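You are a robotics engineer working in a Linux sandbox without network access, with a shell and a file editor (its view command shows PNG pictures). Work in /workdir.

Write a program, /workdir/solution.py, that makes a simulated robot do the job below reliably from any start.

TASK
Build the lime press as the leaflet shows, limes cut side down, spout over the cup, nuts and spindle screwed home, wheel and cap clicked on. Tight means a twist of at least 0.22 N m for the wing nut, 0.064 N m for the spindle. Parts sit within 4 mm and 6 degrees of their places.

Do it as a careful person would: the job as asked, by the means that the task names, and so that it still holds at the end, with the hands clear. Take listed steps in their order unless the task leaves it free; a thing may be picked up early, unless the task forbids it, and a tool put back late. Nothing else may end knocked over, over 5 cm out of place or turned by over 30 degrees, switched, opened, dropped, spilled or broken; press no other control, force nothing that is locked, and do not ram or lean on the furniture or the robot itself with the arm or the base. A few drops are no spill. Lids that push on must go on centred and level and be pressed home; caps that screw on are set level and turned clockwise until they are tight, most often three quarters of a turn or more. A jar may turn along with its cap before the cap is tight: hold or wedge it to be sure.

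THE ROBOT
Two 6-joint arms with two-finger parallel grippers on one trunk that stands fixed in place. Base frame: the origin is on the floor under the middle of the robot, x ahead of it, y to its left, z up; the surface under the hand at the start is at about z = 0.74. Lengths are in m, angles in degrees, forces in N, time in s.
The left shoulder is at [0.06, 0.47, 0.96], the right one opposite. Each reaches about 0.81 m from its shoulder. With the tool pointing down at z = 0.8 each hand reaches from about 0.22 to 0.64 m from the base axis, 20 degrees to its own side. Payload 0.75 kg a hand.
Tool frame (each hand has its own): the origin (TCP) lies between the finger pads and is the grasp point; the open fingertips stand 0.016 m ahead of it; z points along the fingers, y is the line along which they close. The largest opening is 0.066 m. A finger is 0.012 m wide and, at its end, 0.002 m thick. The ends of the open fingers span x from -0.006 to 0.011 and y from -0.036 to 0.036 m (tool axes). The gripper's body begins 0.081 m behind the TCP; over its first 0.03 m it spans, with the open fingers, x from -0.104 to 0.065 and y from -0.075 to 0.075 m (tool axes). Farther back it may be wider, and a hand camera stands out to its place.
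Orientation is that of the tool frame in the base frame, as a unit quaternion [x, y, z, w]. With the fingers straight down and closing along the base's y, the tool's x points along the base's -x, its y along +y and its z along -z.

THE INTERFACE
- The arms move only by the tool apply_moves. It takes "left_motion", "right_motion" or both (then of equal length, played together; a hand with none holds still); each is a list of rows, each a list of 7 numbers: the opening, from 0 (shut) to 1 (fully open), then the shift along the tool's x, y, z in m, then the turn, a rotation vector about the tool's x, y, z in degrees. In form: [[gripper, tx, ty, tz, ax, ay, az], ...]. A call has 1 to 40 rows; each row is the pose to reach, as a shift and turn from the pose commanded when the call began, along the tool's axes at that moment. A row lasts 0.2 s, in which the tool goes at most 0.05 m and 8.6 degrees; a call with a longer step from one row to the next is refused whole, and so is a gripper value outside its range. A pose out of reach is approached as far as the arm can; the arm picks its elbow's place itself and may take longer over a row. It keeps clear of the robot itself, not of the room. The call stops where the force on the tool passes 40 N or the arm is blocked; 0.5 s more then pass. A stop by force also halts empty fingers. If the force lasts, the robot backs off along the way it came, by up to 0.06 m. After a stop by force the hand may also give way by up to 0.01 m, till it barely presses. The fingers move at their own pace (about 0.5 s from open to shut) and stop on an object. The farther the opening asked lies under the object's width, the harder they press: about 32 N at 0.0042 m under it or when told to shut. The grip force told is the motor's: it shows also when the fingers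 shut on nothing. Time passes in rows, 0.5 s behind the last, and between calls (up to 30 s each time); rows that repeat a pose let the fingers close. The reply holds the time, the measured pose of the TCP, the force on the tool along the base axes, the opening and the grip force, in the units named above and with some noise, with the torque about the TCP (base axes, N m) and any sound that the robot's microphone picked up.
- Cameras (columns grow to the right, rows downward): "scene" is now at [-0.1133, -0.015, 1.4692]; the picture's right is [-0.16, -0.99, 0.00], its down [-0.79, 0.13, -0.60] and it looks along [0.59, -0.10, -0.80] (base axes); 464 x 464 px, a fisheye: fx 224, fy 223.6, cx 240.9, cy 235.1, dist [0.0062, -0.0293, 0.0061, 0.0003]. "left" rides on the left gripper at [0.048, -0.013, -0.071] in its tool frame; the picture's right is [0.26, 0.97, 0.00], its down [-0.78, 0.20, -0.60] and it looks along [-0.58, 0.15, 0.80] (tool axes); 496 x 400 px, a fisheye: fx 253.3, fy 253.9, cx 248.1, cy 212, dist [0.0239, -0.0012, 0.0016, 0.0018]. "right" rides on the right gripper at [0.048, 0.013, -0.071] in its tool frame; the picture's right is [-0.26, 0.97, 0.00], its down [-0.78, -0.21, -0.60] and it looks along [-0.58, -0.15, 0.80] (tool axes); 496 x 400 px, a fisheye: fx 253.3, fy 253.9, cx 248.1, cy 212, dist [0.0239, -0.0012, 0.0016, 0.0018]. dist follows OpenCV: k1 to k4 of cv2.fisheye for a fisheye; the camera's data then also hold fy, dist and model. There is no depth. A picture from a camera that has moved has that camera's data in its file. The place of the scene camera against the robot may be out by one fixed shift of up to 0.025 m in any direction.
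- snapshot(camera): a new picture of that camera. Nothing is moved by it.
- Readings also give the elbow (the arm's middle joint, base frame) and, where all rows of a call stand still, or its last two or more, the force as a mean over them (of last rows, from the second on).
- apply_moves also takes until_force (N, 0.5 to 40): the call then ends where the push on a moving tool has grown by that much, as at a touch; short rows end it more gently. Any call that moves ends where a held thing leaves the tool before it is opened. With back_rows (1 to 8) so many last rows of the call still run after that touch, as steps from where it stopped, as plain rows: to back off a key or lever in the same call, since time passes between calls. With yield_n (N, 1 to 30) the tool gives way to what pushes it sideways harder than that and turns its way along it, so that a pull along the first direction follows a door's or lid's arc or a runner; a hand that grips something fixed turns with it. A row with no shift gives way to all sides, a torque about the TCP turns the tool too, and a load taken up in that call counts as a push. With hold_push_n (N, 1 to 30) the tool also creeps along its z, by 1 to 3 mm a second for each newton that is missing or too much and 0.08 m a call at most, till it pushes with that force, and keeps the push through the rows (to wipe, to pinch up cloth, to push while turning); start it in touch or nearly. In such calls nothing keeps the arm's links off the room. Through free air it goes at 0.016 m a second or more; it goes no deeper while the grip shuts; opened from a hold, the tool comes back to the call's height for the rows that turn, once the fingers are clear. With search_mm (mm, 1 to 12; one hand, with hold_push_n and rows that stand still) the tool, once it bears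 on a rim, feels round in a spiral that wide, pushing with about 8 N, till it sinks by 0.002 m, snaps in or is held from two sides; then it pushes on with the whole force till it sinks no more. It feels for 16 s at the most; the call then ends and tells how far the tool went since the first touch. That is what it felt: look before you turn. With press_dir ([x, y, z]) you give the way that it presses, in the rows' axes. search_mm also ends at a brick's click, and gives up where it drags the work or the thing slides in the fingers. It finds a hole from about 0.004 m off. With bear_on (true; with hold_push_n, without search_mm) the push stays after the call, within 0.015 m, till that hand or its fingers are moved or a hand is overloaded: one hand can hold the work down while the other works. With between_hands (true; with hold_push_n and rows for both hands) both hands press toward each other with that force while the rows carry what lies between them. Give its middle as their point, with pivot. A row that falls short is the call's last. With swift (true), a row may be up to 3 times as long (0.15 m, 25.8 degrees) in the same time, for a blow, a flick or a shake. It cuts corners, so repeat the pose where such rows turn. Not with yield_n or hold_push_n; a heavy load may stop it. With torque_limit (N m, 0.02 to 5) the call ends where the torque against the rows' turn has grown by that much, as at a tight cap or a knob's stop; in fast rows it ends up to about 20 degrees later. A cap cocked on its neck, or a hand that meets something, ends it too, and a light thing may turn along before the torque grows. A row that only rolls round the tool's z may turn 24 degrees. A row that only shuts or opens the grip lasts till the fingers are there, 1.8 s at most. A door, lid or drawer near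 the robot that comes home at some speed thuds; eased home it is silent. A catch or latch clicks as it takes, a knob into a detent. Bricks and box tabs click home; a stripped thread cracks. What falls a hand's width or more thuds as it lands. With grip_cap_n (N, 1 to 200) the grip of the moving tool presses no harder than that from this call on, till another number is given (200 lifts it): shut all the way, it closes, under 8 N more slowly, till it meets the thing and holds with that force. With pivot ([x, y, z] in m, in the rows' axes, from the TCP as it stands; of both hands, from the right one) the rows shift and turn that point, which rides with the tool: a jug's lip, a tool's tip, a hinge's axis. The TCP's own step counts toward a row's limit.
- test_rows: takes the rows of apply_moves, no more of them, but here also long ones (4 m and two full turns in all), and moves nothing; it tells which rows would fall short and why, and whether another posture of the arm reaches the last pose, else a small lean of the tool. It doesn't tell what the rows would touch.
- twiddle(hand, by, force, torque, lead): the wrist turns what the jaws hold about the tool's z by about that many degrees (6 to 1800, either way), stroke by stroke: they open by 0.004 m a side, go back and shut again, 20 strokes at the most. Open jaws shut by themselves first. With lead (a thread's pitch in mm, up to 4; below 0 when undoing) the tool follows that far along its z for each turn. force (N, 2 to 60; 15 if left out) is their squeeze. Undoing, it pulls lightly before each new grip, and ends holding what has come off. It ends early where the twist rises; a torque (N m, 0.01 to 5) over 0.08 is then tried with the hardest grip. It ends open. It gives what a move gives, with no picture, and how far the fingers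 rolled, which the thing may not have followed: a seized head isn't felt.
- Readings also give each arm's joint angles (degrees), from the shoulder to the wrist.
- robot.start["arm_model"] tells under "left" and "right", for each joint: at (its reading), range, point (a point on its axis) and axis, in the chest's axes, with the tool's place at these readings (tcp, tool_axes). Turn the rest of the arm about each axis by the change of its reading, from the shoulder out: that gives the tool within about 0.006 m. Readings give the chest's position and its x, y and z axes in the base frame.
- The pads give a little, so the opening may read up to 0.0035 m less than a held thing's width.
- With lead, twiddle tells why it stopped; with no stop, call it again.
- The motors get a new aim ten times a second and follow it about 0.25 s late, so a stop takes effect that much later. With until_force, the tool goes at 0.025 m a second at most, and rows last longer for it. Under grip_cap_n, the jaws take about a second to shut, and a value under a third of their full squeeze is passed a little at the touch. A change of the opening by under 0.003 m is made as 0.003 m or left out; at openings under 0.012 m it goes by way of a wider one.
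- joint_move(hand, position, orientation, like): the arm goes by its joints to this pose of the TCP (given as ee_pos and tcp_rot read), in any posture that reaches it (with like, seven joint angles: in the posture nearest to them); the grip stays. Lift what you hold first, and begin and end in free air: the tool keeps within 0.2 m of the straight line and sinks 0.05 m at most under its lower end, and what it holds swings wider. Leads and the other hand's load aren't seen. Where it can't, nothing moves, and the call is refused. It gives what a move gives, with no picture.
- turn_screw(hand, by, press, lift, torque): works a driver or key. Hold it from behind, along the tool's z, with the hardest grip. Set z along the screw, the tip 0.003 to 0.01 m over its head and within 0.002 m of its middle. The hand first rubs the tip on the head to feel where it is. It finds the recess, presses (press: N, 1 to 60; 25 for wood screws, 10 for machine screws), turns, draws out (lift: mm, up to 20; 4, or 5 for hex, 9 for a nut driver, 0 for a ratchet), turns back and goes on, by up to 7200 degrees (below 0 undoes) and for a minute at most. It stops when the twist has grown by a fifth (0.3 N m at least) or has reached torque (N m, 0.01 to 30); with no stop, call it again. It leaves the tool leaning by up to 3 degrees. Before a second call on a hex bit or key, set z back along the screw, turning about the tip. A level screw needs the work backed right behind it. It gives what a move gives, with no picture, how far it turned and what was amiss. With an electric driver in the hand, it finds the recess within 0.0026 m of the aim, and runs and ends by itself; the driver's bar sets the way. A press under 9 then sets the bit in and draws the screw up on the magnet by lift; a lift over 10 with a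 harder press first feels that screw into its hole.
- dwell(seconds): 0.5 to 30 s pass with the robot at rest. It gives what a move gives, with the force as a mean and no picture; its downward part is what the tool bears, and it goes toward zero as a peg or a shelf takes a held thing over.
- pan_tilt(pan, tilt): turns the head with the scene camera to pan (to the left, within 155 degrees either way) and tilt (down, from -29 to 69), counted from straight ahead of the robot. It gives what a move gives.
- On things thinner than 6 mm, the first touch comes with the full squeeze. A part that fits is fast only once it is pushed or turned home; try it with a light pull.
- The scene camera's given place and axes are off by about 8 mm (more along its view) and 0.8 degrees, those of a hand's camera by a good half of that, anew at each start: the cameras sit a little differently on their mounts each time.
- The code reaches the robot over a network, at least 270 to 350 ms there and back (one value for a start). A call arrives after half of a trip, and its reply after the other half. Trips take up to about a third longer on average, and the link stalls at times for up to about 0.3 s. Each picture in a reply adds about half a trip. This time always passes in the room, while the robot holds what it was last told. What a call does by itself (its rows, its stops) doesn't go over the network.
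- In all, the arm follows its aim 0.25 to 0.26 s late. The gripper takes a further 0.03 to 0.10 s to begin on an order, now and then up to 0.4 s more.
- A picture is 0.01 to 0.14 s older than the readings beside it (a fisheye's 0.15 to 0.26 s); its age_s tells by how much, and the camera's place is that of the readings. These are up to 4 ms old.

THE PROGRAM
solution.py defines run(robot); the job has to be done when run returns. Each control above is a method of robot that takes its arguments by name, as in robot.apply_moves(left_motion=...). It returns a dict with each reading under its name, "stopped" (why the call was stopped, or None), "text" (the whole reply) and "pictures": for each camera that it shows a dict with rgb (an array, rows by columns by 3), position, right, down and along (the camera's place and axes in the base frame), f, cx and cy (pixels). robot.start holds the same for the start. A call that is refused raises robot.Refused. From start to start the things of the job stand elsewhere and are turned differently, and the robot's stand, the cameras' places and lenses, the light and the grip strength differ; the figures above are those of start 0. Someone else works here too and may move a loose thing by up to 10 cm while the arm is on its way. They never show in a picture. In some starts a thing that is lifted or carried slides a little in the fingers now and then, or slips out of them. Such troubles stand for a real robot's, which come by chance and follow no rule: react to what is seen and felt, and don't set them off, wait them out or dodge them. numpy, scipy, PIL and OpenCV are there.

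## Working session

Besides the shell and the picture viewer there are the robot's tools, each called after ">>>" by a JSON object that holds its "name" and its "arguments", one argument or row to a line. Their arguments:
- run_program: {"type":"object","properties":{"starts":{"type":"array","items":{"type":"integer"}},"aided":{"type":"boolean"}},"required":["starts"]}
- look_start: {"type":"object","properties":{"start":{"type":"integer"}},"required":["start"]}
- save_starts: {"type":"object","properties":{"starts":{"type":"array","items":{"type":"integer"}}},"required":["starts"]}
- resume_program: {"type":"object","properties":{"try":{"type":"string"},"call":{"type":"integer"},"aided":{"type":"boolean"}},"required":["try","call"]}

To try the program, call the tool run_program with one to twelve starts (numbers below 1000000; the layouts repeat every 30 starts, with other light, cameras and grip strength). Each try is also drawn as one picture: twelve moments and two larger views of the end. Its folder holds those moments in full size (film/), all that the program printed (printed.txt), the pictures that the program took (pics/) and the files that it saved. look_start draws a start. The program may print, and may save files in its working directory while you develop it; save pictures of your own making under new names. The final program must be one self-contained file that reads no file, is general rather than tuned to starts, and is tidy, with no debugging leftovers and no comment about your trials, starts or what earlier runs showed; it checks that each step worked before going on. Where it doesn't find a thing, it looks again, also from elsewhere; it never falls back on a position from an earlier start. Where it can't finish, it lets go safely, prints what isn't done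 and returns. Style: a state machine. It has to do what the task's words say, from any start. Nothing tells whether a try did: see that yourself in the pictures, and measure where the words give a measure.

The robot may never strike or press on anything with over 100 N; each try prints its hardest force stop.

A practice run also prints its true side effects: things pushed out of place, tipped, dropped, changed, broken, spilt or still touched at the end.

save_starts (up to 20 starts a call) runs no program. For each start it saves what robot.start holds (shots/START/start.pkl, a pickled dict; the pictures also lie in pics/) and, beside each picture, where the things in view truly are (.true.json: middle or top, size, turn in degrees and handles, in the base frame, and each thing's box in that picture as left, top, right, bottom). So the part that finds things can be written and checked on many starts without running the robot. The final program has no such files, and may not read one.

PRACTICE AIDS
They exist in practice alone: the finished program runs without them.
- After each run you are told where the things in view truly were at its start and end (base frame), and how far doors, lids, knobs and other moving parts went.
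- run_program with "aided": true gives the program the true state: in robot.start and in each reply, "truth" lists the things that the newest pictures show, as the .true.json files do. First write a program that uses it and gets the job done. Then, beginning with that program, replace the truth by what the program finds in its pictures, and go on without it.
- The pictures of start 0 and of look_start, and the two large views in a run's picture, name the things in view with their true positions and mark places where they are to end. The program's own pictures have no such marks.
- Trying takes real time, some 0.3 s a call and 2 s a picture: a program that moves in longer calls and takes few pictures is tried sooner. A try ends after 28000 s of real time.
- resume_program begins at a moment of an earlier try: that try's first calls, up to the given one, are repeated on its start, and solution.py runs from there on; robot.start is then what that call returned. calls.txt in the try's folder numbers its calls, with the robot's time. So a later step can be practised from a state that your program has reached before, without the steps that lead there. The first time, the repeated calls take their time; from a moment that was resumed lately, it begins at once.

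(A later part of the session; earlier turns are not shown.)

```bash
cd /workdir && cat src/15_shapes.py src/16_parts.py src/20_view.py
```

```text
# ---------------------------------------------------------------- shapes

def lathe(profile, at=(0, 0, 0)):
    """Rings of a turned body; the profile (radius, height in mm) runs out along the foot and then up."""
    radius, height = np.array(profile, float).T
    sides = 24 if radius.max() < 10 else 32 if radius.max() < 30 else 56
    angles = np.arange(sides) * 2 * np.pi / sides
    rings = np.stack(np.broadcast_arrays(radius[:, None] * np.cos(angles), radius[:, None] * np.sin(angles),
                                         height[:, None]), -1)
    return (rings + at) * MM


def tube(inner, outer, low, high, at=(0, 0, 0)):
    return lathe([(inner, low), (outer, low), (outer, high), (inner, high), (inner, low)], at)


def slab(outline, low, high, axes=np.eye(3)):
    """Rings of a convex outline (mm, anticlockwise) drawn out from low to high."""
    outline = np.array(outline, float)
    middle = np.tile(outline.mean(0), (len(outline), 1))
    rings = [np.column_stack([ring, np.full(len(ring), z)])
             for ring, z in ((middle, low), (outline, low), (outline, high), (middle, high))]
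    return np.array(rings) @ axes.T * MM


def block(xs, ys, zs):
    return slab([(xs[0], ys[0]), (xs[1], ys[0]), (xs[1], ys[1]), (xs[0], ys[1])], *zs)


def rounded(corners, radius):
    """An anticlockwise convex outline with its corners rounded."""
    corners, outline = np.array(corners, float), []
    for before, corner, after in zip(np.roll(corners, 1, 0), corners, np.roll(corners, -1, 0)):
        first = bearing(corner - before) - np.pi / 2
        sweep = wrap(bearing(after - corner) - bearing(corner - before))
        spokes = np.array([(np.cos(a), np.sin(a)) for a in first + np.linspace(0, sweep, 7)])
        outline += list(corner + radius * (spokes - spokes[3] / np.cos(sweep / 2)))
    return outline


class Shape:
    """A solid made of lofts: triangles that block the sight, edges to match and points to keep clear of."""

    def __init__(self, *lofts, spacing=1.5 * MM):
        triangles, edges = [], []
        for rings in lofts:
            onward = np.roll(rings, -1, 1)
            normal = unit(np.cross(onward[1:] - rings[:-1], rings[1:] - onward[:-1]))
            triangles += [np.stack([rings[:-1], onward[:-1], onward[1:]], -2),
                          np.stack([rings[:-1], onward[1:], rings[1:]], -2)]
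            below = normal[-1:] if np.allclose(rings[0], rings[-1]) else normal[:1]
            edges += [np.stack([rings[:-1], onward[:-1], np.concatenate([below, normal[:-1]]), normal], -2),
                      np.stack([rings[:-1], rings[1:], np.roll(normal, 1, 1), normal], -2)]
        triangles = np.concatenate([t.reshape(-1, 3, 3) for t in triangles])
        area = length(np.cross(triangles[:, 1] - triangles[:, 0], triangles[:, 2] - triangles[:, 0]))
        self.triangles = triangles[area > 1e-10]
        self.corners = np.unique(self.triangles.reshape(-1, 3).round(5), axis=0)
        self.middle = (self.corners.min(0) + self.corners.max(0)) / 2 * Z
        self.radius = length(self.corners - self.middle).max()
        self.sample_edges(np.concatenate([e.reshape(-1, 4, 3) for e in edges]), spacing)
        self.spacing = max(2 * spacing, 3 * MM)
        self.sample_surface(self.spacing)

    def sample_edges(self, edges, spacing):
        edges = edges[(length(edges[:, 1] - edges[:, 0]) > 1e-5) & ((edges[:, 2] * edges[:, 3]).sum(1) < 0.9999)]
        span = length(edges[:, 1] - edges[:, 0])
        counts = np.ceil(span / spacing).astype(int)
        share = np.concatenate([(np.arange(count) + 0.5) / count for count in counts])[:, None]
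        start, end, self.left_normal, self.right_normal = np.repeat(edges, counts, 0).transpose(1, 0, 2)
        self.edge_points = start + share * (end - start)
        self.edge_steps = (end - start) / np.repeat(counts, counts)[:, None]
        self.crease = (self.left_normal * self.right_normal).sum(1) < np.cos(35 * DEG)

    def sample_surface(self, spacing):
        a, b, c = self.triangles.transpose(1, 0, 2)
        normal = np.cross(b - a, c - a)
        area = length(normal) / 2
        count = int(6 * area.sum() / spacing ** 2) + 50
        random = np.random.default_rng(0)
        chosen = random.choice(len(area), count, p=area / area.sum())
        points = np.einsum("nk,nkj->nj", random.dirichlet(np.ones(3), count), self.triangles[chosen])
        kept = np.unique(np.floor(points / spacing).astype(int), axis=0, return_index=True)[1]
        self.points, self.normals = points[kept], unit(normal[chosen][kept])

    def outline(self, eye):
        """Points and steps along the creases and limbs that face an eye given in the shape's frame."""
        sight = eye - self.edge_points
        left, right = (sight * self.left_normal).sum(1) > 0, (sight * self.right_normal).sum(1) > 0
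        shown = (left != right) | (self.crease & left)
        return self.edge_points[shown], self.edge_steps[shown]

    def hides(self, eye, points, slack=1.0 * MM):
        """Which points lie behind the shape as seen from the eye, all in the shape's frame."""
        rays, toward = points - eye, self.middle - eye
        hidden = np.zeros(len(points), bool)
        near = length(np.cross(unit(rays), toward)) < self.radius
        near &= length(rays) > length(toward) - self.radius
        if near.any():
            corners = self.triangles - eye
            planes = np.cross(corners, np.roll(corners, -1, 1))
            volume = (planes[:, 0] * corners[:, 2]).sum(1)
            planes = (planes[volume < -1e-14] / volume[volume < -1e-14, None, None]).astype(np.float32)
            u, v, w = (rays[near].astype(np.float32) @ planes[:, k].T for k in range(3))
            ahead = u + v + w > 1 + slack / length(rays[near])[:, None]
            hidden[near] = ((np.minimum(np.minimum(u, v), w) >= 0) & ahead).any(1)
        return hidden


# ---------------------------------------------------------------- the parts, in mm, each as it stands when built in

POST_SPAN, CUP_AHEAD = 94, 111.5
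WING = [(8.0, 1.5), (17.9, 8.2), (19.6, 16.9), (15.7, 23.0), (11.1, 21.0), (8.0, 12.0)]
FLAT = np.array([[0, 0, 1.0], [1, 0, 0], [0, 1, 0]])

BASE_OUTLINE = [(-65.5, -112.6), (35.5, -112.6), (150, -39.3), (150, 39.3), (35.5, 112.6), (-65.5, 112.6)]
DOME = [(22.4 * abs(np.cos(a)) ** 0.92, 25.6 * np.sin(a) ** 0.92) for a in np.linspace(0, np.pi / 2, 12)]
SPOUT = [block((75, 102.5), ys, zs) for ys, zs in (((-13.7, 13.7), (6.5, 9)), ((-13.7, -11.4), (9, 23)),
                                                   ((11.4, 13.7), (9, 23)))]


class Kind(Shape):
    """A kind of thing: its colour, the height of its plainest outline, the sweep of turns in which it looks
    different when upright, and the other ways it may lie, each as a tilt and a spin about its axis."""

    def __init__(self, colour, level, sweep, *lofts, rests=(), spacing=2.5):
        super().__init__(*lofts, spacing=spacing * MM)
        self.colour, self.level, self.sweep = colour, level * MM, sweep * DEG
        self.rests = [turn(Y, tilt * DEG) @ turn(Z, spin * DEG) for tilt, spin in ((0, 0), *rests)]

    def resting(self, axes, place, support=TABLE):
        """The frame with these axes that lies on a level support, its middle over a place."""
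        middle = axes @ self.middle
        return pose((*(place[:2] - middle[:2]), support - (self.corners @ axes[2]).min()), axes)


KINDS = {
    "base": Kind("green", 16, 360, slab(rounded(BASE_OUTLINE, 20), 3, 12),
                 lathe([(0, 12), (47, 12), (47, 72), (41.1, 72), (41.1, 66), (0, 66)]),
                 tube(24, 27.5, 12, 15, (CUP_AHEAD, 0, 0)), block((0, 5), (0, 5), (0, 3)),
                 *[lathe([(0, 12), (8.7, 12), (8.7, 112), (3.8, 112), (3.8, 195), (0, 195)], (0, y, 0))
                   for y in (-POST_SPAN, POST_SPAN)], spacing=3),
    "leaflet": Kind("paper", 8, 70, slab([(0, 0), (195, 0), (135, 265), (1, 4)], -210, 210, turn(X, np.pi / 2)),
                    spacing=5),
    "rack": Kind("wood", 8, 360, block((-55, 55), (-140, 140), (0, 8)), tube(7.5, 15.5, 8, 40, (24, 110, 0)),
                 *[lathe([(0, 8), (3.2, 8), (3.2, 22), (0, 22)], (25, y, 0)) for y in (0, 50)],
                 *[block((-46, -6), (y - 4, y + 4), (8, 16)) for y in (-18, -60)], spacing=3),
    "board": Kind("white", 8, 180, block((-38, 38), (-95, 95), (0, 8)), spacing=3),
    "pan": Kind("steel", 28, 0, lathe([(0, 0), (40, 0), (40, 6.5), (76, 6.5), (76, 28), (74, 28), (74, 9), (0, 9)]),
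                *SPOUT, spacing=3),
    "ring": Kind("steel", 50, 0, tube(55.7, 59.2, 0, 50), spacing=3),
    "plate": Kind("green", 4, 0, lathe([(0, 0), (53.6, 0), (53.6, 5.5), (15.7, 5.8), (11.8, 12), (11.3, 39), (0, 39)])),
    "sieve": Kind("brass", 4, 0, lathe([(0, 0), (53.8, 0), (53.8, 2), (5.3, 2), (5.3, 24), (0, 24)])),
    "crossbar": Kind("green", 16, 180, block((-15, 15), (-110, 110), (0, 16)), tube(7.6, 14.1, 16, 19.7),
                     *[tube(4.69, 4.7, 16, 16.01, (0, y, 0)) for y in (-POST_SPAN, POST_SPAN)]),
    "lime": Kind("lime", 8, 0, lathe([(0, 0), *DOME]), spacing=2),
    "wheel": Kind("black", 16, 0, tube(20.9, 27.9, 1, 14.5), tube(5.4, 11, 0, 16), spacing=2),
    "strainer": Kind("black", 28, 0, lathe([(15, 0), (16, 0), (21, 11), (27.5, 11), (27.5, 23), (26, 23),
                                            (26, 12.3), (20.2, 12.3), (15, 0)]), spacing=2),
    "cup": Kind("steel", 40, 0, lathe([(0, 0), (22.8, 0), (25.8, 40), (24.8, 40), (21.8, 1.5), (0, 1.5)]), spacing=2),
    "cap": Kind("red", 16, 0, lathe([(5.2, 0), (8.8, 0), (8.8, 13.3), (5, 17.8), (0, 17.8)]), spacing=1),
    "sleeve": Kind("brass", 50, 0, tube(4.4, 8.9, 0, 50), rests=[(90, 0)], spacing=1.5),
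    "washer": Kind("steel", 16, 0, tube(4.4, 10.6, 0, 3), spacing=1),
    "spindle": Kind("steel", 16, 0, lathe([(0, 0), (3.6, 0), (6.9, 3.7), (6.9, 46), (14, 46), (14, 61), (4.6, 61),
                                           (4.6, 88), (0, 88)]), rests=[(85, 0)], spacing=1.5),
    "nut": Kind("steel", 16, 180, tube(4.3, 8.45, 0, 11.3), slab(WING, -1.7, 1.7, FLAT),
                slab(WING, -1.7, 1.7, turn(Z, np.pi) @ FLAT), rests=[(90, 0)], spacing=1),
}
COUNTS = {"lime": 3, "sleeve": 2, "washer": 2, "nut": 2}
FIXTURES = ("leaflet", "rack", "board")


@dataclass(eq=False)
class Thing:
    name: str
    frame: np.ndarray
    score: float = 0.0
    seat: object = None

    @property
    def kind(self):
        return KINDS[self.name]

    @property
    def middle(self):
        return carry(self.frame, self.kind.middle)

    @property
    def points(self):
        return carry(self.frame, self.kind.points)


# ---------------------------------------------------------------- pictures

def given_camera(picture):
    axes = np.column_stack([picture["right"], picture["down"], picture["along"]])
    return pose(picture["position"], Rotation.from_matrix(axes).as_matrix())


def above(value, limit, width):
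    """A soft step from 0 to 1."""
    return np.clip(0.5 + (value - limit) / width, 0, 1)


def tints(image, window):
    """How well each pixel fits each colour, from 0 to 1; the window spans the surroundings, in pixels."""
    image = np.clip(image, 0, 255).astype(np.uint8)
    red, green, blue = np.log(image + np.float32(8)).transpose(2, 0, 1)
    usual = np.log(cv2.medianBlur(image, window | 1) + np.float32(8)).transpose(2, 0, 1)
    warm, yellow, dark = red - green, green - blue, usual[0] - red
    unlike = np.maximum(above(dark, 0.14, 0.16), above(usual[0] - usual[2] - red + blue, 0.14, 0.16))
    greenish, dull = above(-warm, 0.08, 0.15), above(0.17, np.abs(warm - 0.13), 0.1) * above(-yellow, -0.45, 0.2)
    return {"green": greenish * above(-yellow, -0.85, 0.3), "lime": greenish * above(yellow, 0.8, 0.3),
            "red": above(warm, 0.7, 0.3), "brass": above(warm, 0.03, 0.1) * above(yellow, 0.95, 0.4),
            "black": dull * above(dark, 0.6, 0.5), "steel": dull * unlike,
            "wood": above(warm, 0.14, 0.1) * above(yellow, 0.48, 0.2),
            "white": above(-yellow, -0.1, 0.1) * above(red, 5.2, 0.3),
            "paper": above(-warm, -0.1, 0.08) * above(-yellow, -0.3, 0.15) * (1 - greenish)}


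def edge_tensor(image):
    """The colour gradient's structure tensor (xx, xy, yy), scaled by the brightness around."""
    image = cv2.GaussianBlur(image.astype(np.float32), (0, 0), 0.6)
    scale = 1 / (cv2.GaussianBlur(image.mean(2), (0, 0), 4) + 60)
    across, down = (cv2.Scharr(image, -1, *order) / 32 * scale[..., None] for order in ((1, 0), (0, 1)))
    return np.stack([(across * across).mean(2), (across * down).mean(2), (down * down).mean(2)], -1)


class View:
    """A fisheye picture with the pose of its camera."""

    def __init__(self, picture, arm=None):
        self.rgb = np.asarray(picture["rgb"], np.uint8)
        self.focal = np.array([picture["f"], picture["fy"]])
        self.centre = np.array([picture["cx"], picture["cy"]])
        self.dist = np.array(picture["dist"])
        self.arm, self.frame = arm, given_camera(picture)
        if arm:
            self.motor, self.opening = arm.motor.copy(), arm.opening
            self.locate()

    def locate(self):
        self.tool = self.arm.tool_at(self.arm.true_angles(self.motor))
        self.frame = self.tool @ self.arm.mount

    @property
    def eye(self):
        return self.frame[:3, 3]

    def stretch(self, angle):
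        square, k = angle * angle, self.dist
        return 1 + square * (k[0] + square * (k[1] + square * (k[2] + square * k[3])))

    def pixels(self, points, frame=None):
        frame = self.frame if frame is None else frame
        local = (points - frame[:3, 3]) @ frame[:3, :3]
        across = np.hypot(local[..., 0], local[..., 1]) + 1e-12
        angle = np.minimum(np.arctan2(across, local[..., 2]), 1.5)
        return self.centre + self.focal * local[..., :2] * (angle * self.stretch(angle) / across)[..., None]

    def local_rays(self, pixels):
        flat = (pixels - self.centre) / self.focal
        bent = angle = length(flat)
        for _ in range(5):
            angle = bent / self.stretch(angle)
        return np.concatenate([unit(flat) * np.sin(angle)[..., None], np.cos(angle)[..., None]], -1)

    def on_level(self, pixels, height):
        rays = self.local_rays(np.asarray(pixels, float)) @ self.frame[:3, :3].T
        return self.eye + rays * (height - self.eye[2]) / np.minimum(rays[..., 2:], -1e-3)

    def sample(self, image, pixels):
        """Bilinear values of an image at pixels of shape (rows, columns, 2)."""
        return cv2.remap(image, pixels.astype(np.float32), None, cv2.INTER_LINEAR)

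    @cached_property
    def gradients(self):
        return edge_tensor(self.rgb)

    @cached_property
    def tints(self):
        return tints(self.rgb, 71)

    def edge_strength(self, pixels, normals, offsets):
        """From 0 to 1, how plain an edge runs across each normal at each offset along it."""
        scan = pixels[:, None] + normals[:, None] * offsets[:, None]
        xx, xy, yy = cv2.split(cv2.remap(self.gradients, scan.astype(np.float32), None, cv2.INTER_CUBIC))
        nx, ny = normals.T[..., None]
        across = np.maximum(nx * nx * xx + 2 * nx * ny * xy + ny * ny * yy, 0)
        strength = np.maximum(np.sqrt(across) - np.sqrt(np.maximum(xx + yy - across, 0)), 0)
        return strength / (strength + 0.03)

    def shows(self, pixels):
        columns, rows = np.clip(np.round(pixels), 0, np.array(self.clear_mask.shape[::-1]) - 1).astype(int).T
        return self.clear_mask[rows, columns] > 0

    @cached_property
    def clear_mask(self):
        """Where neither the lens's rim nor a finger is."""
        rows, columns = self.rgb.shape[:2]
        mask = np.zeros((rows, columns), np.uint8)
        cv2.circle(mask, tuple(np.round(self.centre).astype(int).tolist()), int(self.focal[0] * 1.06), 1, -1)
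        mask[:2] = mask[-2:] = mask[:, :2] = mask[:, -2:] = 0
        if self.arm:
            cover = np.zeros_like(mask)
            for side, piece in itertools.product((1, -1), FINGER_PIECES):
                corners = on_finger(piece, side, self.opening)
                dense = np.concatenate([np.linspace(a, b, 6) for a, b in itertools.combinations(corners, 2)])
                cv2.fillConvexPoly(cover, cv2.convexHull(self.pixels(dense, self.arm.mount).astype(np.int32)), 1)
            mask[cv2.dilate(cover, np.ones((5, 5), np.uint8)) > 0] = 0
        return mask


# Finger outlines in mm and tool axes, y counted from the fingertip's inner face.
FINGER_EDGES = [[(-1.27, -0.05, 16), (-25.21, 6.66, -50)],
                [(9.0, 0, 16), (-1.27, -0.05, 16)],
                [(8.38, 2.25, 16), (16.67, 19.92, -25)]]
FINGER_PIECES = [[(-1.3, 0, 16), (9, 0, 16), (8.4, 2.3, 16), (-1.3, 2.3, 16), (-29, 7.7, -60), (-29, 24, -60),
                  (21, 5.5, -40), (19.5, 26, -40)],
                 [(21, 5.5, -40), (19.5, 26, -40), (33, 7, -52), (33, 26, -52), (33, 7.5, -66), (33, 26, -66),
                  (-29, 7.7, -60), (-29, 26, -60), (0, 9, -90), (0, 26, -90)]]


def on_finger(points_mm, side, opening):
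    return (np.array(points_mm) * MM + [0, opening / 2, 0]) * [1, side, 1]
```

```bash
cd /workdir && cat src/30_calib.py src/40_fit.py src/50_find.py
```

```text
# ---------------------------------------------------------------- calibration

def fit_mount(arm, views):
    """Finds the camera's pose in the tool frame from the outline of the open fingers."""
    grey = np.percentile([view.rgb.mean(2) for view in views], 60, axis=0).astype(np.float32)
    grey, view = cv2.GaussianBlur(grey, (0, 0), 1.0), views[0]
    points, along, inner = [], [], []
    for side, (ends, count) in itertools.product((1, -1), zip(FINGER_EDGES, (16, 4, 16))):
        start, end = on_finger(ends, side, view.opening)
        points += list(np.linspace(start, end, count + 2)[1:-1])
        along += [unit(end - start)] * count
        inner += [on_finger((3, 2, 2), side, view.opening)] * count
    points, along, inner = np.array(points), np.array(along), np.array(inner)
    step, sigma = np.zeros(6), np.repeat([5 * MM, 0.4 * DEG], 3)
    for reach in (36, 24, 12, 6, 3, 3):
        mount = arm.mount @ twist(step)
        pixels = view.pixels(points, mount)
        normal = unit(view.pixels(points + 0.1 * MM * along, mount) - pixels)[:, ::-1] * [-1, 1]
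        normal *= np.sign(((pixels - view.pixels(inner, mount)) * normal).sum(1))[:, None]
        offsets = np.arange(-reach, reach + 0.1, 0.2)
        scan = pixels[:, None] + normal[:, None] * offsets[:, None]
        rise = (view.sample(grey, scan + normal[:, None]) - view.sample(grey, scan - normal[:, None]))
        found = scan[np.arange(len(scan)), rise.argmax(1)]

        def misses(x):
            return ((view.pixels(points, arm.mount @ twist(x)) - found) * normal).sum(1) / 0.15

        step = robust_fit(misses, step, sigma, reach * 1.5)
    if np.median(np.abs(misses(step))) > 4:
        raise Failed(f"the {arm.side} camera doesn't show the fingers")
    arm.mount = arm.mount @ twist(step)


def grain_features(view):
    """Features of the wood's grain, found in the picture as laid onto the table."""
    cell = 1.0 * MM
    xs = np.arange(max(0.15, view.eye[0] - 0.3), min(0.9, view.eye[0] + 0.36), cell)
    ys = np.arange(view.eye[1] - 0.34, view.eye[1] + 0.34, cell)
    grid = np.stack(np.broadcast_arrays(xs[:, None], ys, TABLE), -1)
    pixels = view.pixels(grid)
    tone = np.log(view.rgb[..., 1:].astype(np.float32).mean(2) + 8)
    flat = view.sample(tone, pixels)
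    usable = view.sample(cv2.erode(view.clear_mask, np.ones((15, 15), np.uint8)), pixels)
    usable[unit(view.eye - grid)[..., 2] < 0.5] = 0
    flat = cv2.GaussianBlur(flat, (0, 0), 1.1) - cv2.GaussianBlur(flat, (0, 0), 8)
    flat = np.clip(128 + 1500 * flat, 0, 255).astype(np.uint8)
    sift = cv2.SIFT_create(contrastThreshold=0.02, edgeThreshold=20)
    spots = sorted({(k.pt, k.size): k.response for k in sift.detect(flat, usable)}.items(), key=lambda s: -s[1])
    if len(spots) < 20:
        return None
    spots, codes = sift.compute(flat, [cv2.KeyPoint(*place, size, 0) for (place, size), _ in spots[:1500]])
    places = np.array([[xs[0] + k.pt[1] * cell, ys[0] + k.pt[0] * cell, TABLE] for k in spots])
    return places, view.local_rays(view.pixels(places)), codes


def grain_matches(views):
    """Rays from pairs of views that meet on the table: two index arrays and two ray arrays."""
    features = [grain_features(view) for view in views]
    matcher, found = cv2.BFMatcher(), []
    for (i, a), (j, b) in itertools.combinations(enumerate(features), 2):
        if a is None or b is None or length(views[i].eye[:2] - views[j].eye[:2]) > 0.45:
            continue
        pairs = np.array([(m.queryIdx, m.trainIdx) for m, n in matcher.knnMatch(a[2], b[2], 2)
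                          if m.distance < 0.8 * n.distance], int).reshape(-1, 2)
        pairs = pairs[length(a[0][pairs[:, 0]] - b[0][pairs[:, 1]]) < 0.11]
        if len(pairs) < 12:
            continue
        _, agree = cv2.findHomography(a[0][pairs[:, 0], :2] / MM, b[0][pairs[:, 1], :2] / MM, cv2.RANSAC, 1.3)
        pairs = pairs[agree[:, 0] > 0]
        if len(pairs) >= 12:
            found += [(i, j, a[1][m], b[1][n]) for m, n in pairs[::len(pairs) // 60 + 1]]
    if len(found) < 100:
        raise Failed("too little of the table's grain is seen")
    return [np.array(column) for column in zip(*found)]


def calibrate(arms, views):
    """Fits joint offsets, sag and camera mounts so that all views agree on the table's grain."""
    for arm in arms:
        fit_mount(arm, [view for view in views if view.arm is arm])
    for view in views:
        view.locate()
    first, second, first_rays, second_rays = grain_matches(views)
    mounts = [arm.mount for arm in arms]
    motors = np.array([view.motor for view in views])
    owners = [np.array([view.arm is arm for view in views]) for arm in arms]
    arm_sigma = np.concatenate([np.array([1.5, 2, 2, 3, 3, 3]) * DEG, np.array([1e-3, 0.1, 0.2, 0.4, 0.4, 1e-3]) * DEG,
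                                np.repeat([0.25 * MM, 0.1 * DEG], 3)])
    view_sigma = np.repeat([0.3 * MM, 0.05 * DEG], 3)
    sigma = np.concatenate([arm_sigma, arm_sigma, np.tile(view_sigma, len(views))])

    def cameras(x):
        frames = np.zeros((len(views), 4, 4))
        for arm, mount, owned, part in zip(arms, mounts, owners, x[:36].reshape(2, 18)):
            arm.offset, arm.sag, arm.mount = part[:6], part[6:12], mount @ twist(part[12:])
            frames[owned] = arm.tool_at(arm.true_angles(motors[owned])) @ arm.mount
        own = x[36:].reshape(-1, 6)
        return frames @ pose(own[:, :3], Rotation.from_rotvec(own[:, 3:]).as_matrix())

    def misses(x):
        frames, spots, blur = cameras(x), [], []
        for index, local in ((first, first_rays), (second, second_rays)):
            rays = np.einsum("nij,nj->ni", frames[index, :3, :3], local)
            distance = (TABLE - frames[index, 2, 3]) / rays[:, 2]
            spots.append(frames[index, :2, 3] + rays[:, :2] * distance[:, None])
            blur.append(distance / np.sqrt(np.abs(rays[:, 2])) * 0.002)
        return ((spots[0] - spots[1]) / np.hypot(*blur)[:, None]).ravel()

    x = np.zeros(len(sigma))
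    for scale in (100, 20, 5, 2, 1, 1):
        x = robust_fit(misses, x, sigma, scale, rounds=2)
    if np.median(np.abs(misses(x))) > 1.5:
        raise Failed("the pictures of the table don't agree")
    for view, frame in zip(views, cameras(x)):
        view.locate()
        view.frame = frame


# ---------------------------------------------------------------- fitting shapes to pictures

def hidden_by(things, eye, points):
    hidden = np.zeros(len(points), bool)
    for thing in things:
        back = inverse(thing.frame)
        hidden |= thing.kind.hides(carry(back, eye), carry(back, points))
    return hidden


def seen_edges(shape, frame, view, blockers=(), most=260):
    """Where a placed shape's edges show: their points, pixels and normals in the picture."""
    eye = carry(inverse(frame), view.eye)
    local, steps = shape.outline(eye)
    points = carry(frame, local)
    pixels = view.pixels(points)
    along = view.pixels(carry(frame, local + 0.1 * steps)) - pixels
    run = np.cumsum(10 * length(along) * view.shows(pixels))
    kept = np.diff(np.floor(run / max(1.5, run.max(initial=0) / most / 1.3)), prepend=0) > 0
    kept[kept] = ~shape.hides(eye, local[kept])
    kept[kept] = ~hidden_by(blockers, view.eye, points[kept])
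    return points[kept], pixels[kept], unit(along[kept])[:, ::-1] * [-1, 1]


class Probe:
    """The edges that views should show of a placed shape, and how they shift with a small move of it."""

    def __init__(self, shape, frame, views, blockers, most=260):
        self.frame, self.pivot, self.scans, slopes = frame, carry(frame, shape.middle), [], [np.zeros((0, 6))]
        for view in views:
            points, pixels, normals = seen_edges(shape, frame, view, blockers, most)
            if len(points):
                shift = ((view.pixels(points + 1e-4 * np.eye(3)[:, None]) - pixels) * normals).sum(-1).T / 1e-4
                slopes.append(np.hstack([shift, np.cross(points - self.pivot, shift)]))
                self.scans.append((view, pixels, normals))
        self.slope = np.concatenate(slopes)

    def strength(self, offsets):
        return np.concatenate([view.edge_strength(pixels, normals, offsets) for view, pixels, normals in self.scans])

    def moved(self, step):
        return pose(self.pivot) @ twist(step) @ pose(-self.pivot) @ self.frame

    def best_move(self, spread, tries=1200):
        """Of many random moves within a spread (6 x n), the one that puts the most edges on edges, and its merit."""
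        draws = np.random.default_rng(0).uniform(-1, 1, (spread.shape[1], tries))
        draws[:, 0] = 0
        shifts = (self.slope @ spread).astype(np.float32) @ draws.astype(np.float32)
        reach = float(np.clip(np.percentile(np.abs(shifts[:, :50]).max(1), 90), 2, 60))
        strength = self.strength(np.linspace(-reach, reach, 2 * int(reach) + 21)).astype(np.float32)
        count = strength.shape[1]
        strength = cv2.GaussianBlur(strength, (0, 1), count / 30) - cv2.GaussianBlur(strength, (0, 1), count / 8)
        index = np.clip((shifts / reach + 1) * (count - 1) / 2 + 0.5, 0, count - 1).astype(np.int32)
        merit = np.take_along_axis(strength, index, 1).sum(0) / (len(index) + 15)
        return spread @ draws[:, merit.argmax()], merit.max()

    def refined(self, spread, gone):
        """The move onto the nearest edges and their agreement with it; gone is the move made so far."""
        offsets = np.arange(-3, 3.01, 0.2)
        strength = self.strength(offsets)
        peaks = np.where((strength >= np.roll(strength, 1, 1)) & (strength > np.roll(strength, -1, 1)), strength, 0)
        peaks[:, [0, -1]] = 0
        slope, x = self.slope @ spread, np.zeros(spread.shape[1])
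        made = np.linalg.lstsq(spread, gone, rcond=None)[0]
        for window in (1.5, 1.2, 1.0, 0.8, 0.7, 0.7):
            votes = peaks * np.exp(-0.5 * ((offsets - (slope @ x)[:, None]) / window) ** 2)
            weighted = slope.T * votes.max(1) ** 2
            x = np.linalg.solve(weighted @ slope + 2 * np.eye(len(x)), weighted @ offsets[votes.argmax(1)] - 2 * made)
        return spread @ x, votes.max(1)


def freedom(shift, lift, tilt, spin):
    """How far a thing may be from where it is thought: sideways and up in mm, tilted and spun in degrees."""
    return np.diag([shift * MM, shift * MM, lift * MM, tilt * DEG, tilt * DEG, spin * DEG])


def fit_pose(shape, frame, views, spread, blockers=(), search=(1, 0.4, 0.15)):
    """Moves a placed shape, within a spread, onto the views' edges; gives its frame and a score from 0 to 1."""
    gone, agreement = np.zeros(6), [0]
    for share in (*search, None, None):
        probe = Probe(shape, frame, views, blockers, 260 if share is None else 120)
        if len(probe.slope) < 12:
            return frame, 0.0
        if share is None:
            step, agreement = probe.refined(spread, gone)
        else:
            step, _ = probe.best_move(spread * share)
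        frame, gone = probe.moved(step), gone + step
    return frame, float(np.sum(agreement) / (len(agreement) + 15))


# ---------------------------------------------------------------- finding things

CELL = 1.5 * MM
WORK_AREA = np.array([[0.13, -0.68], [0.85, 0.76]])
SURE, DOUBTFUL = 0.28, 0.2
SEARCH_ORDER = [("base",), ("leaflet", "rack", "board"),
                ("pan", "ring", "plate", "sieve", "crossbar", "lime", "wheel", "strainer", "cup", "cap", "sleeve"),
                ("washer", "spindle", "nut")]


def free_sight(view, tall):
    """From 0 to 1, how far each pixel is from the fingers and from the given tall things."""
    mask = view.clear_mask.copy()
    for thing in tall:
        cover = np.zeros_like(mask)
        columns, rows = np.clip(view.pixels(thing.points), 0, np.array(mask.shape[::-1]) - 1).astype(int).T
        cover[rows, columns] = 1
        cover = cv2.dilate(cover, np.ones((9, 9), np.uint8))
        mask[cv2.erode(cover, np.ones((5, 5), np.uint8)) > 0] = 0
    return np.minimum(cv2.distanceTransform(mask, cv2.DIST_L2, 3) / 10, 1) ** 2 + 1e-5 * view.clear_mask


class Chart:
    """The table as seen from above, put together from views, sharp at one height."""

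    def __init__(self, views, level, area, tall):
        self.low, self.level = area[0], level
        xs, ys = (np.arange(low, high, CELL) for low, high in area.T)
        grid = np.stack(np.broadcast_arrays(xs[:, None], ys, TABLE + level), -1)
        coarse = cv2.resize(grid, None, fx=0.25, fy=0.25)
        total, most = np.full((*grid.shape[:2], 4), 1e-20, np.float32), 0
        for view in views:
            sight = view.eye - coarse
            weight = unit(sight)[..., 2] ** 10 / (length(sight) / 0.3) ** 6
            fine = cv2.resize(np.dstack([view.pixels(coarse), weight]).astype(np.float32), grid.shape[1::-1])
            most = most + fine[..., 2] * view.sample(view.clear_mask * 255, fine[..., :2])
            weight = fine[..., 2] * view.sample(free_sight(view, tall).astype(np.float32), fine[..., :2])
            total += view.sample(cv2.cvtColor(view.rgb, cv2.COLOR_RGB2RGBA), fine[..., :2]) * weight[..., None]
        self.image = total[..., :3] / total[..., 3:] * 255
        self.tints = tints(self.image, 61)
        xx, xy, yy = cv2.split(edge_tensor(self.image))
        strength = np.hypot(xx - yy, 2 * xy) ** 0.5 + 1e-9
        self.edges = np.dstack([yy - xx, 2 * xy]) / (strength * (strength + 0.03))[..., None]
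        blind = cv2.dilate((total[..., 3] < 1e-3 * most).astype(np.uint8), np.ones((3, 3), np.uint8)) > 0
        self.edges[blind] = 0
        clutter = cv2.GaussianBlur(length(self.edges), (0, 0), 3) - length(cv2.GaussianBlur(self.edges, (0, 0), 3))
        self.tints["steel"] = 0.3 * self.tints["steel"] * ~blind + above(clutter, 0.22, 0.3)

    def stencil(self, kind, axes, cell):
        """What edges and colour to expect of a thing with these axes, around its middle."""
        frame = kind.resting(axes, np.zeros(2), 0)
        eye = carry(inverse(frame), 20 * Z)
        points, steps = kind.outline(eye)
        heights = np.abs(carry(frame, points)[:, 2] - self.level)
        kept = heights < heights.min() + 12 * MM
        kept[kept] = ~kind.hides(eye, points[kept])
        points, steps = carry(frame, points[kept]), steps[kept] @ axes.T
        body = carry(frame, kind.points)
        half = int(np.abs(body[:, :2]).max() / cell) + 5
        stencil = np.zeros((2 * half + 1, 2 * half + 1, 3), np.float32)
        doubled, share = 2 * bearing(steps), length(steps[:, :2]) / length(steps[:, :2]).sum()
        np.add.at(stencil, tuple(np.round(points[:, :2] / cell).astype(int).T + half),
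                  np.column_stack([-np.cos(doubled), -np.sin(doubled), 0 * share]) * share[:, None])
        inside = np.zeros(stencil.shape[:2], np.uint8)
        inside[tuple(np.round(body[:, :2] / cell).astype(int).T + half)] = 1
        inside = cv2.morphologyEx(inside, cv2.MORPH_CLOSE, np.ones((3, 3), np.uint8))
        border = cv2.dilate(inside, np.ones((7, 7), np.uint8)) - inside
        stencil[..., 2] = 0.5 * (inside / inside.sum() - 0.8 * border / border.sum())
        return stencil

    def guesses(self, kind, rest):
        """Frames where the chart looks like a thing lying in one way, with their scores, the best first."""
        shrink = 3 if kind.radius > 0.12 else 2 if kind.radius > 0.04 else 1
        cell = CELL * shrink
        layers = cv2.GaussianBlur(np.dstack([self.edges, self.tints[kind.colour]]), (0, 0), 0.8 * shrink)
        layers = layers[::shrink, ::shrink].copy()
        sweep = kind.sweep if rest[2, 2] > 0.99 else 2 * np.pi
        yaws = np.linspace(-sweep / 2, sweep / 2, int(sweep * kind.radius / cell / 3) + 1, endpoint=False)
        best, best_yaw = np.full(layers.shape[:2], -1, np.float32), np.zeros(layers.shape[:2])
        for yaw in yaws:
            stencil = self.stencil(kind, turn(Z, yaw) @ rest, cell)
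            padded = cv2.copyMakeBorder(layers, *[len(stencil) // 2] * 4, cv2.BORDER_CONSTANT)
            score = cv2.matchTemplate(padded, stencil, cv2.TM_CCORR)
            best_yaw[score > best] = yaw
            best = np.maximum(best, score)
        peaks = np.argwhere((best == cv2.dilate(best, np.ones((11, 11), np.uint8))) & (best > 0.08))
        return [(best[i, j], kind.resting(turn(Z, best_yaw[i, j]) @ rest, self.low + np.array([i, j]) * cell))
                for i, j in peaks]


def best_views(views, thing, others, count=4):
    """The views that show a thing best: near, and with little of it hidden."""
    points = thing.points[::len(thing.kind.points) // 40 + 1]
    worth = np.array([view.shows(view.pixels(points)).mean() / length(view.eye - thing.middle) ** 2 for view in views])
    for index in np.argsort(-worth)[:2 * count]:
        worth[index] *= 1 - hidden_by(others, views[index].eye, points).mean()
        worth[index] *= 1e3
    return [views[index] for index in np.argsort(-worth)[:count] if worth[index] > 0.1 * worth.max()]


def colour_agreement(thing, views, others):
    """The share of a thing's visible surface that has its colour."""
    stride = len(thing.kind.points) // 150 + 1
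    points, normals = thing.points[::stride], thing.kind.normals[::stride] @ thing.frame[:3, :3].T
    found = [0.0]
    for view in views:
        seen = points[((unit(view.eye - points) * normals).sum(1) > 0.3) & view.shows(view.pixels(points))]
        seen = seen[~hidden_by([thing, *others], view.eye, seen)]
        if len(seen):
            found += list(view.sample(view.tints[thing.kind.colour], view.pixels(seen)[None])[0])
    return float(np.mean(found))


def overlaps(thing, other):
    """Whether a thing's middle lies where another thing is."""
    if other.name in ("rack", "board") and thing.kind.radius < 0.05:
        return False
    if thing.name == "leaflet":
        return thing.middle[0] < other.middle[0] and other.name == "base"
    gap = length((other.points - thing.middle)[:, :2]).min()
    return gap < 6 * MM or length(thing.middle[:2] - other.middle[:2]) < min(0.7 * other.kind.radius, 0.05)


def aim_spout(pan, views):
    """Turns a fitted pan about its axis to where the pictures show its spout."""
    spout, frames = Shape(*SPOUT), [pan.frame @ pose(axes=turn(Z, yaw * DEG)) for yaw in range(0, 360, 3)]
    probes = [Probe(spout, frame, views, (), 80) for frame in frames]
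    scores = [probe.strength(np.arange(-1.5, 2)).max(1).sum() / (len(probe.slope) + 30) if probe.scans else 0
              for probe in probes]
    pan.frame = frames[np.argmax(scores)]


def judge(thing, views, others, spread=None):
    """Fits a thing to the views that show it best and tells how well its edges and colour agree."""
    near = [other for other in others if other is not thing
            and (other.name == "base" or length(other.middle - thing.middle) < 0.2)]
    good = best_views(views, thing, near)
    if spread is None:
        spread = freedom(6, 8, 14, 14) if thing.kind.radius < 0.05 else freedom(8, 2, 1, 4)
    thing.frame, score = fit_pose(thing.kind, thing.frame, good, spread, near)
    return score * min(1.0, (0.3 if thing.kind.radius < 0.05 else 0.7) + 4 * colour_agreement(thing, good, near))


def explore(thing, views, others):
    """Tries a small thing in every way that it may lie at its place, keeps the best and gives its score."""
    near = [other for other in others if other is not thing and length(other.middle - thing.middle) < 0.15]
    good, kind, options = best_views(views, thing, near, 3), thing.kind, []
    for rest in kind.rests:
        sweep = kind.sweep if rest[2, 2] > 0.99 else 2 * np.pi
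        for yaw in np.arange(0, sweep + DEG, 20 * DEG):
            frame = kind.resting(turn(Z, yaw) @ rest, thing.middle, support_under(thing, others))
            probe = Probe(kind, frame, good, near, 70)
            if len(probe.slope) > 12:
                step, merit = probe.best_move(freedom(0.45 * kind.radius / MM, 5, 10, 11), 3000)
                options.append((merit, Thing(thing.name, probe.moved(step))))
    rivals = [thing] + [option for _, option in sorted(options, key=lambda pair: -pair[0])[:4]]
    scores = [judge(rival, views, [other for other in others if other is not thing]) for rival in rivals]
    thing.frame = rivals[np.argmax(scores)].frame
    return max(scores)


def sightings(name, count, views, known, chart_at):
    """Fitted things of a kind beside the known ones, with their scores."""
    kind, found = KINDS[name], []
    for rest in kind.rests:
        levels = [kind.level] if rest[2, 2] > 0.99 else [8 * MM, 18 * MM]
        guesses, tried = [guess for level in levels for guess in chart_at(level).guesses(kind, rest)], []
        for _, frame in sorted(guesses, key=lambda guess: -guess[0]):
            thing = Thing(name, frame)
            if any(length(thing.middle - spot) < 9 * MM for spot in tried) or any(overlaps(thing, o) for o in known):
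                continue
            tried.append(thing.middle)
            thing.frame = shifted(frame, Z * (support_under(thing, known) - TABLE))
            thing.score = judge(thing, views, known)
            found.append(thing)
            if len(tried) >= count + (2 if kind.radius > 0.1 else 5):
                break
    found.sort(key=lambda thing: -thing.score)
    if len(kind.rests) > 1:
        for thing in found[:count + 5]:
            sure = [other for other in found if other.score > SURE]
            if len(assign([name] * count, sure, known)) < count and not any(overlaps(thing, other) for other in sure):
                thing.score = explore(thing, views, known)
    return found


def assign(names, seen, known):
    """Shares the spots where something is seen out among the names, so that the scores add up highest."""
    spots = []
    for thing in sorted(seen, key=lambda thing: -thing.score):
        rivals = [spot[thing.name] for spot in spots if thing.name in spot]
        if thing.score > DOUBTFUL and not any(overlaps(thing, other) for other in known + rivals):
            spot = next((spot for spot in spots if length(thing.middle[:2] - spot["middle"]) < 0.6 * min(thing.kind.radius, spot["radius"])), None)
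            if spot is None:
                spots.append(spot := {"middle": thing.middle[:2], "radius": thing.kind.radius})
            spot.setdefault(thing.name, thing)
    table = np.array([[spot[name].score if name in spot else 0 for spot in spots] for name in names])
    rows, columns = linear_sum_assignment(table.reshape(len(names), len(spots)), maximize=True)
    return [spots[column][names[row]] for row, column in zip(rows, columns) if table[row, column] > 0]


def find(names, views, known, area):
    """The things, one for each of the names if it is seen, that the views show beside the known ones."""
    found, charts = [], {}
    for group in SEARCH_ORDER:
        there = known + found
        masked = [thing for thing in there if thing.name not in ("rack", "board")]

        def chart_at(level):
            if (level, len(masked)) not in charts:
                charts[level, len(masked)] = Chart(views, level, area, masked)
            return charts[level, len(masked)]

        seen = [thing for name in group if name in names
                for thing in sightings(name, names.count(name), views, there, chart_at)]
        for thing in assign([name for name in names if name in group], seen, there):
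            if thing.name == "pan":
                aim_spout(thing, best_views(views, thing, there))
                judge(thing, views, there)
            found.append(thing)
    return found


def support_under(thing, known):
    """The height of the table, or of the fixture, under a thing's middle."""
    heights = [TABLE]
    for other in known:
        if other.name in ("rack", "board") and thing.kind.radius < 0.05:
            points = other.points
            heights += list(np.minimum(points[length((points - thing.middle)[:, :2]) < 4 * MM, 2], TABLE + 16 * MM))
    return max(heights)


def table_edge(views):
    """The x of the table's front edge, where the bright wood begins."""
    chart = Chart(views, 0, np.array([[0.1, -0.3], [0.4, 0.4]]), [])
    tone = np.log(chart.image[..., 1] + 20)
    bright = np.median(tone[-30:], 0)
    rise = np.median((tone[8:] - tone[:-8]) * (tone[8:] > bright - 0.3), 1)
    return 0.1 + CELL * (np.convolve(rise, np.ones(5), "same").argmax() + 4)
```

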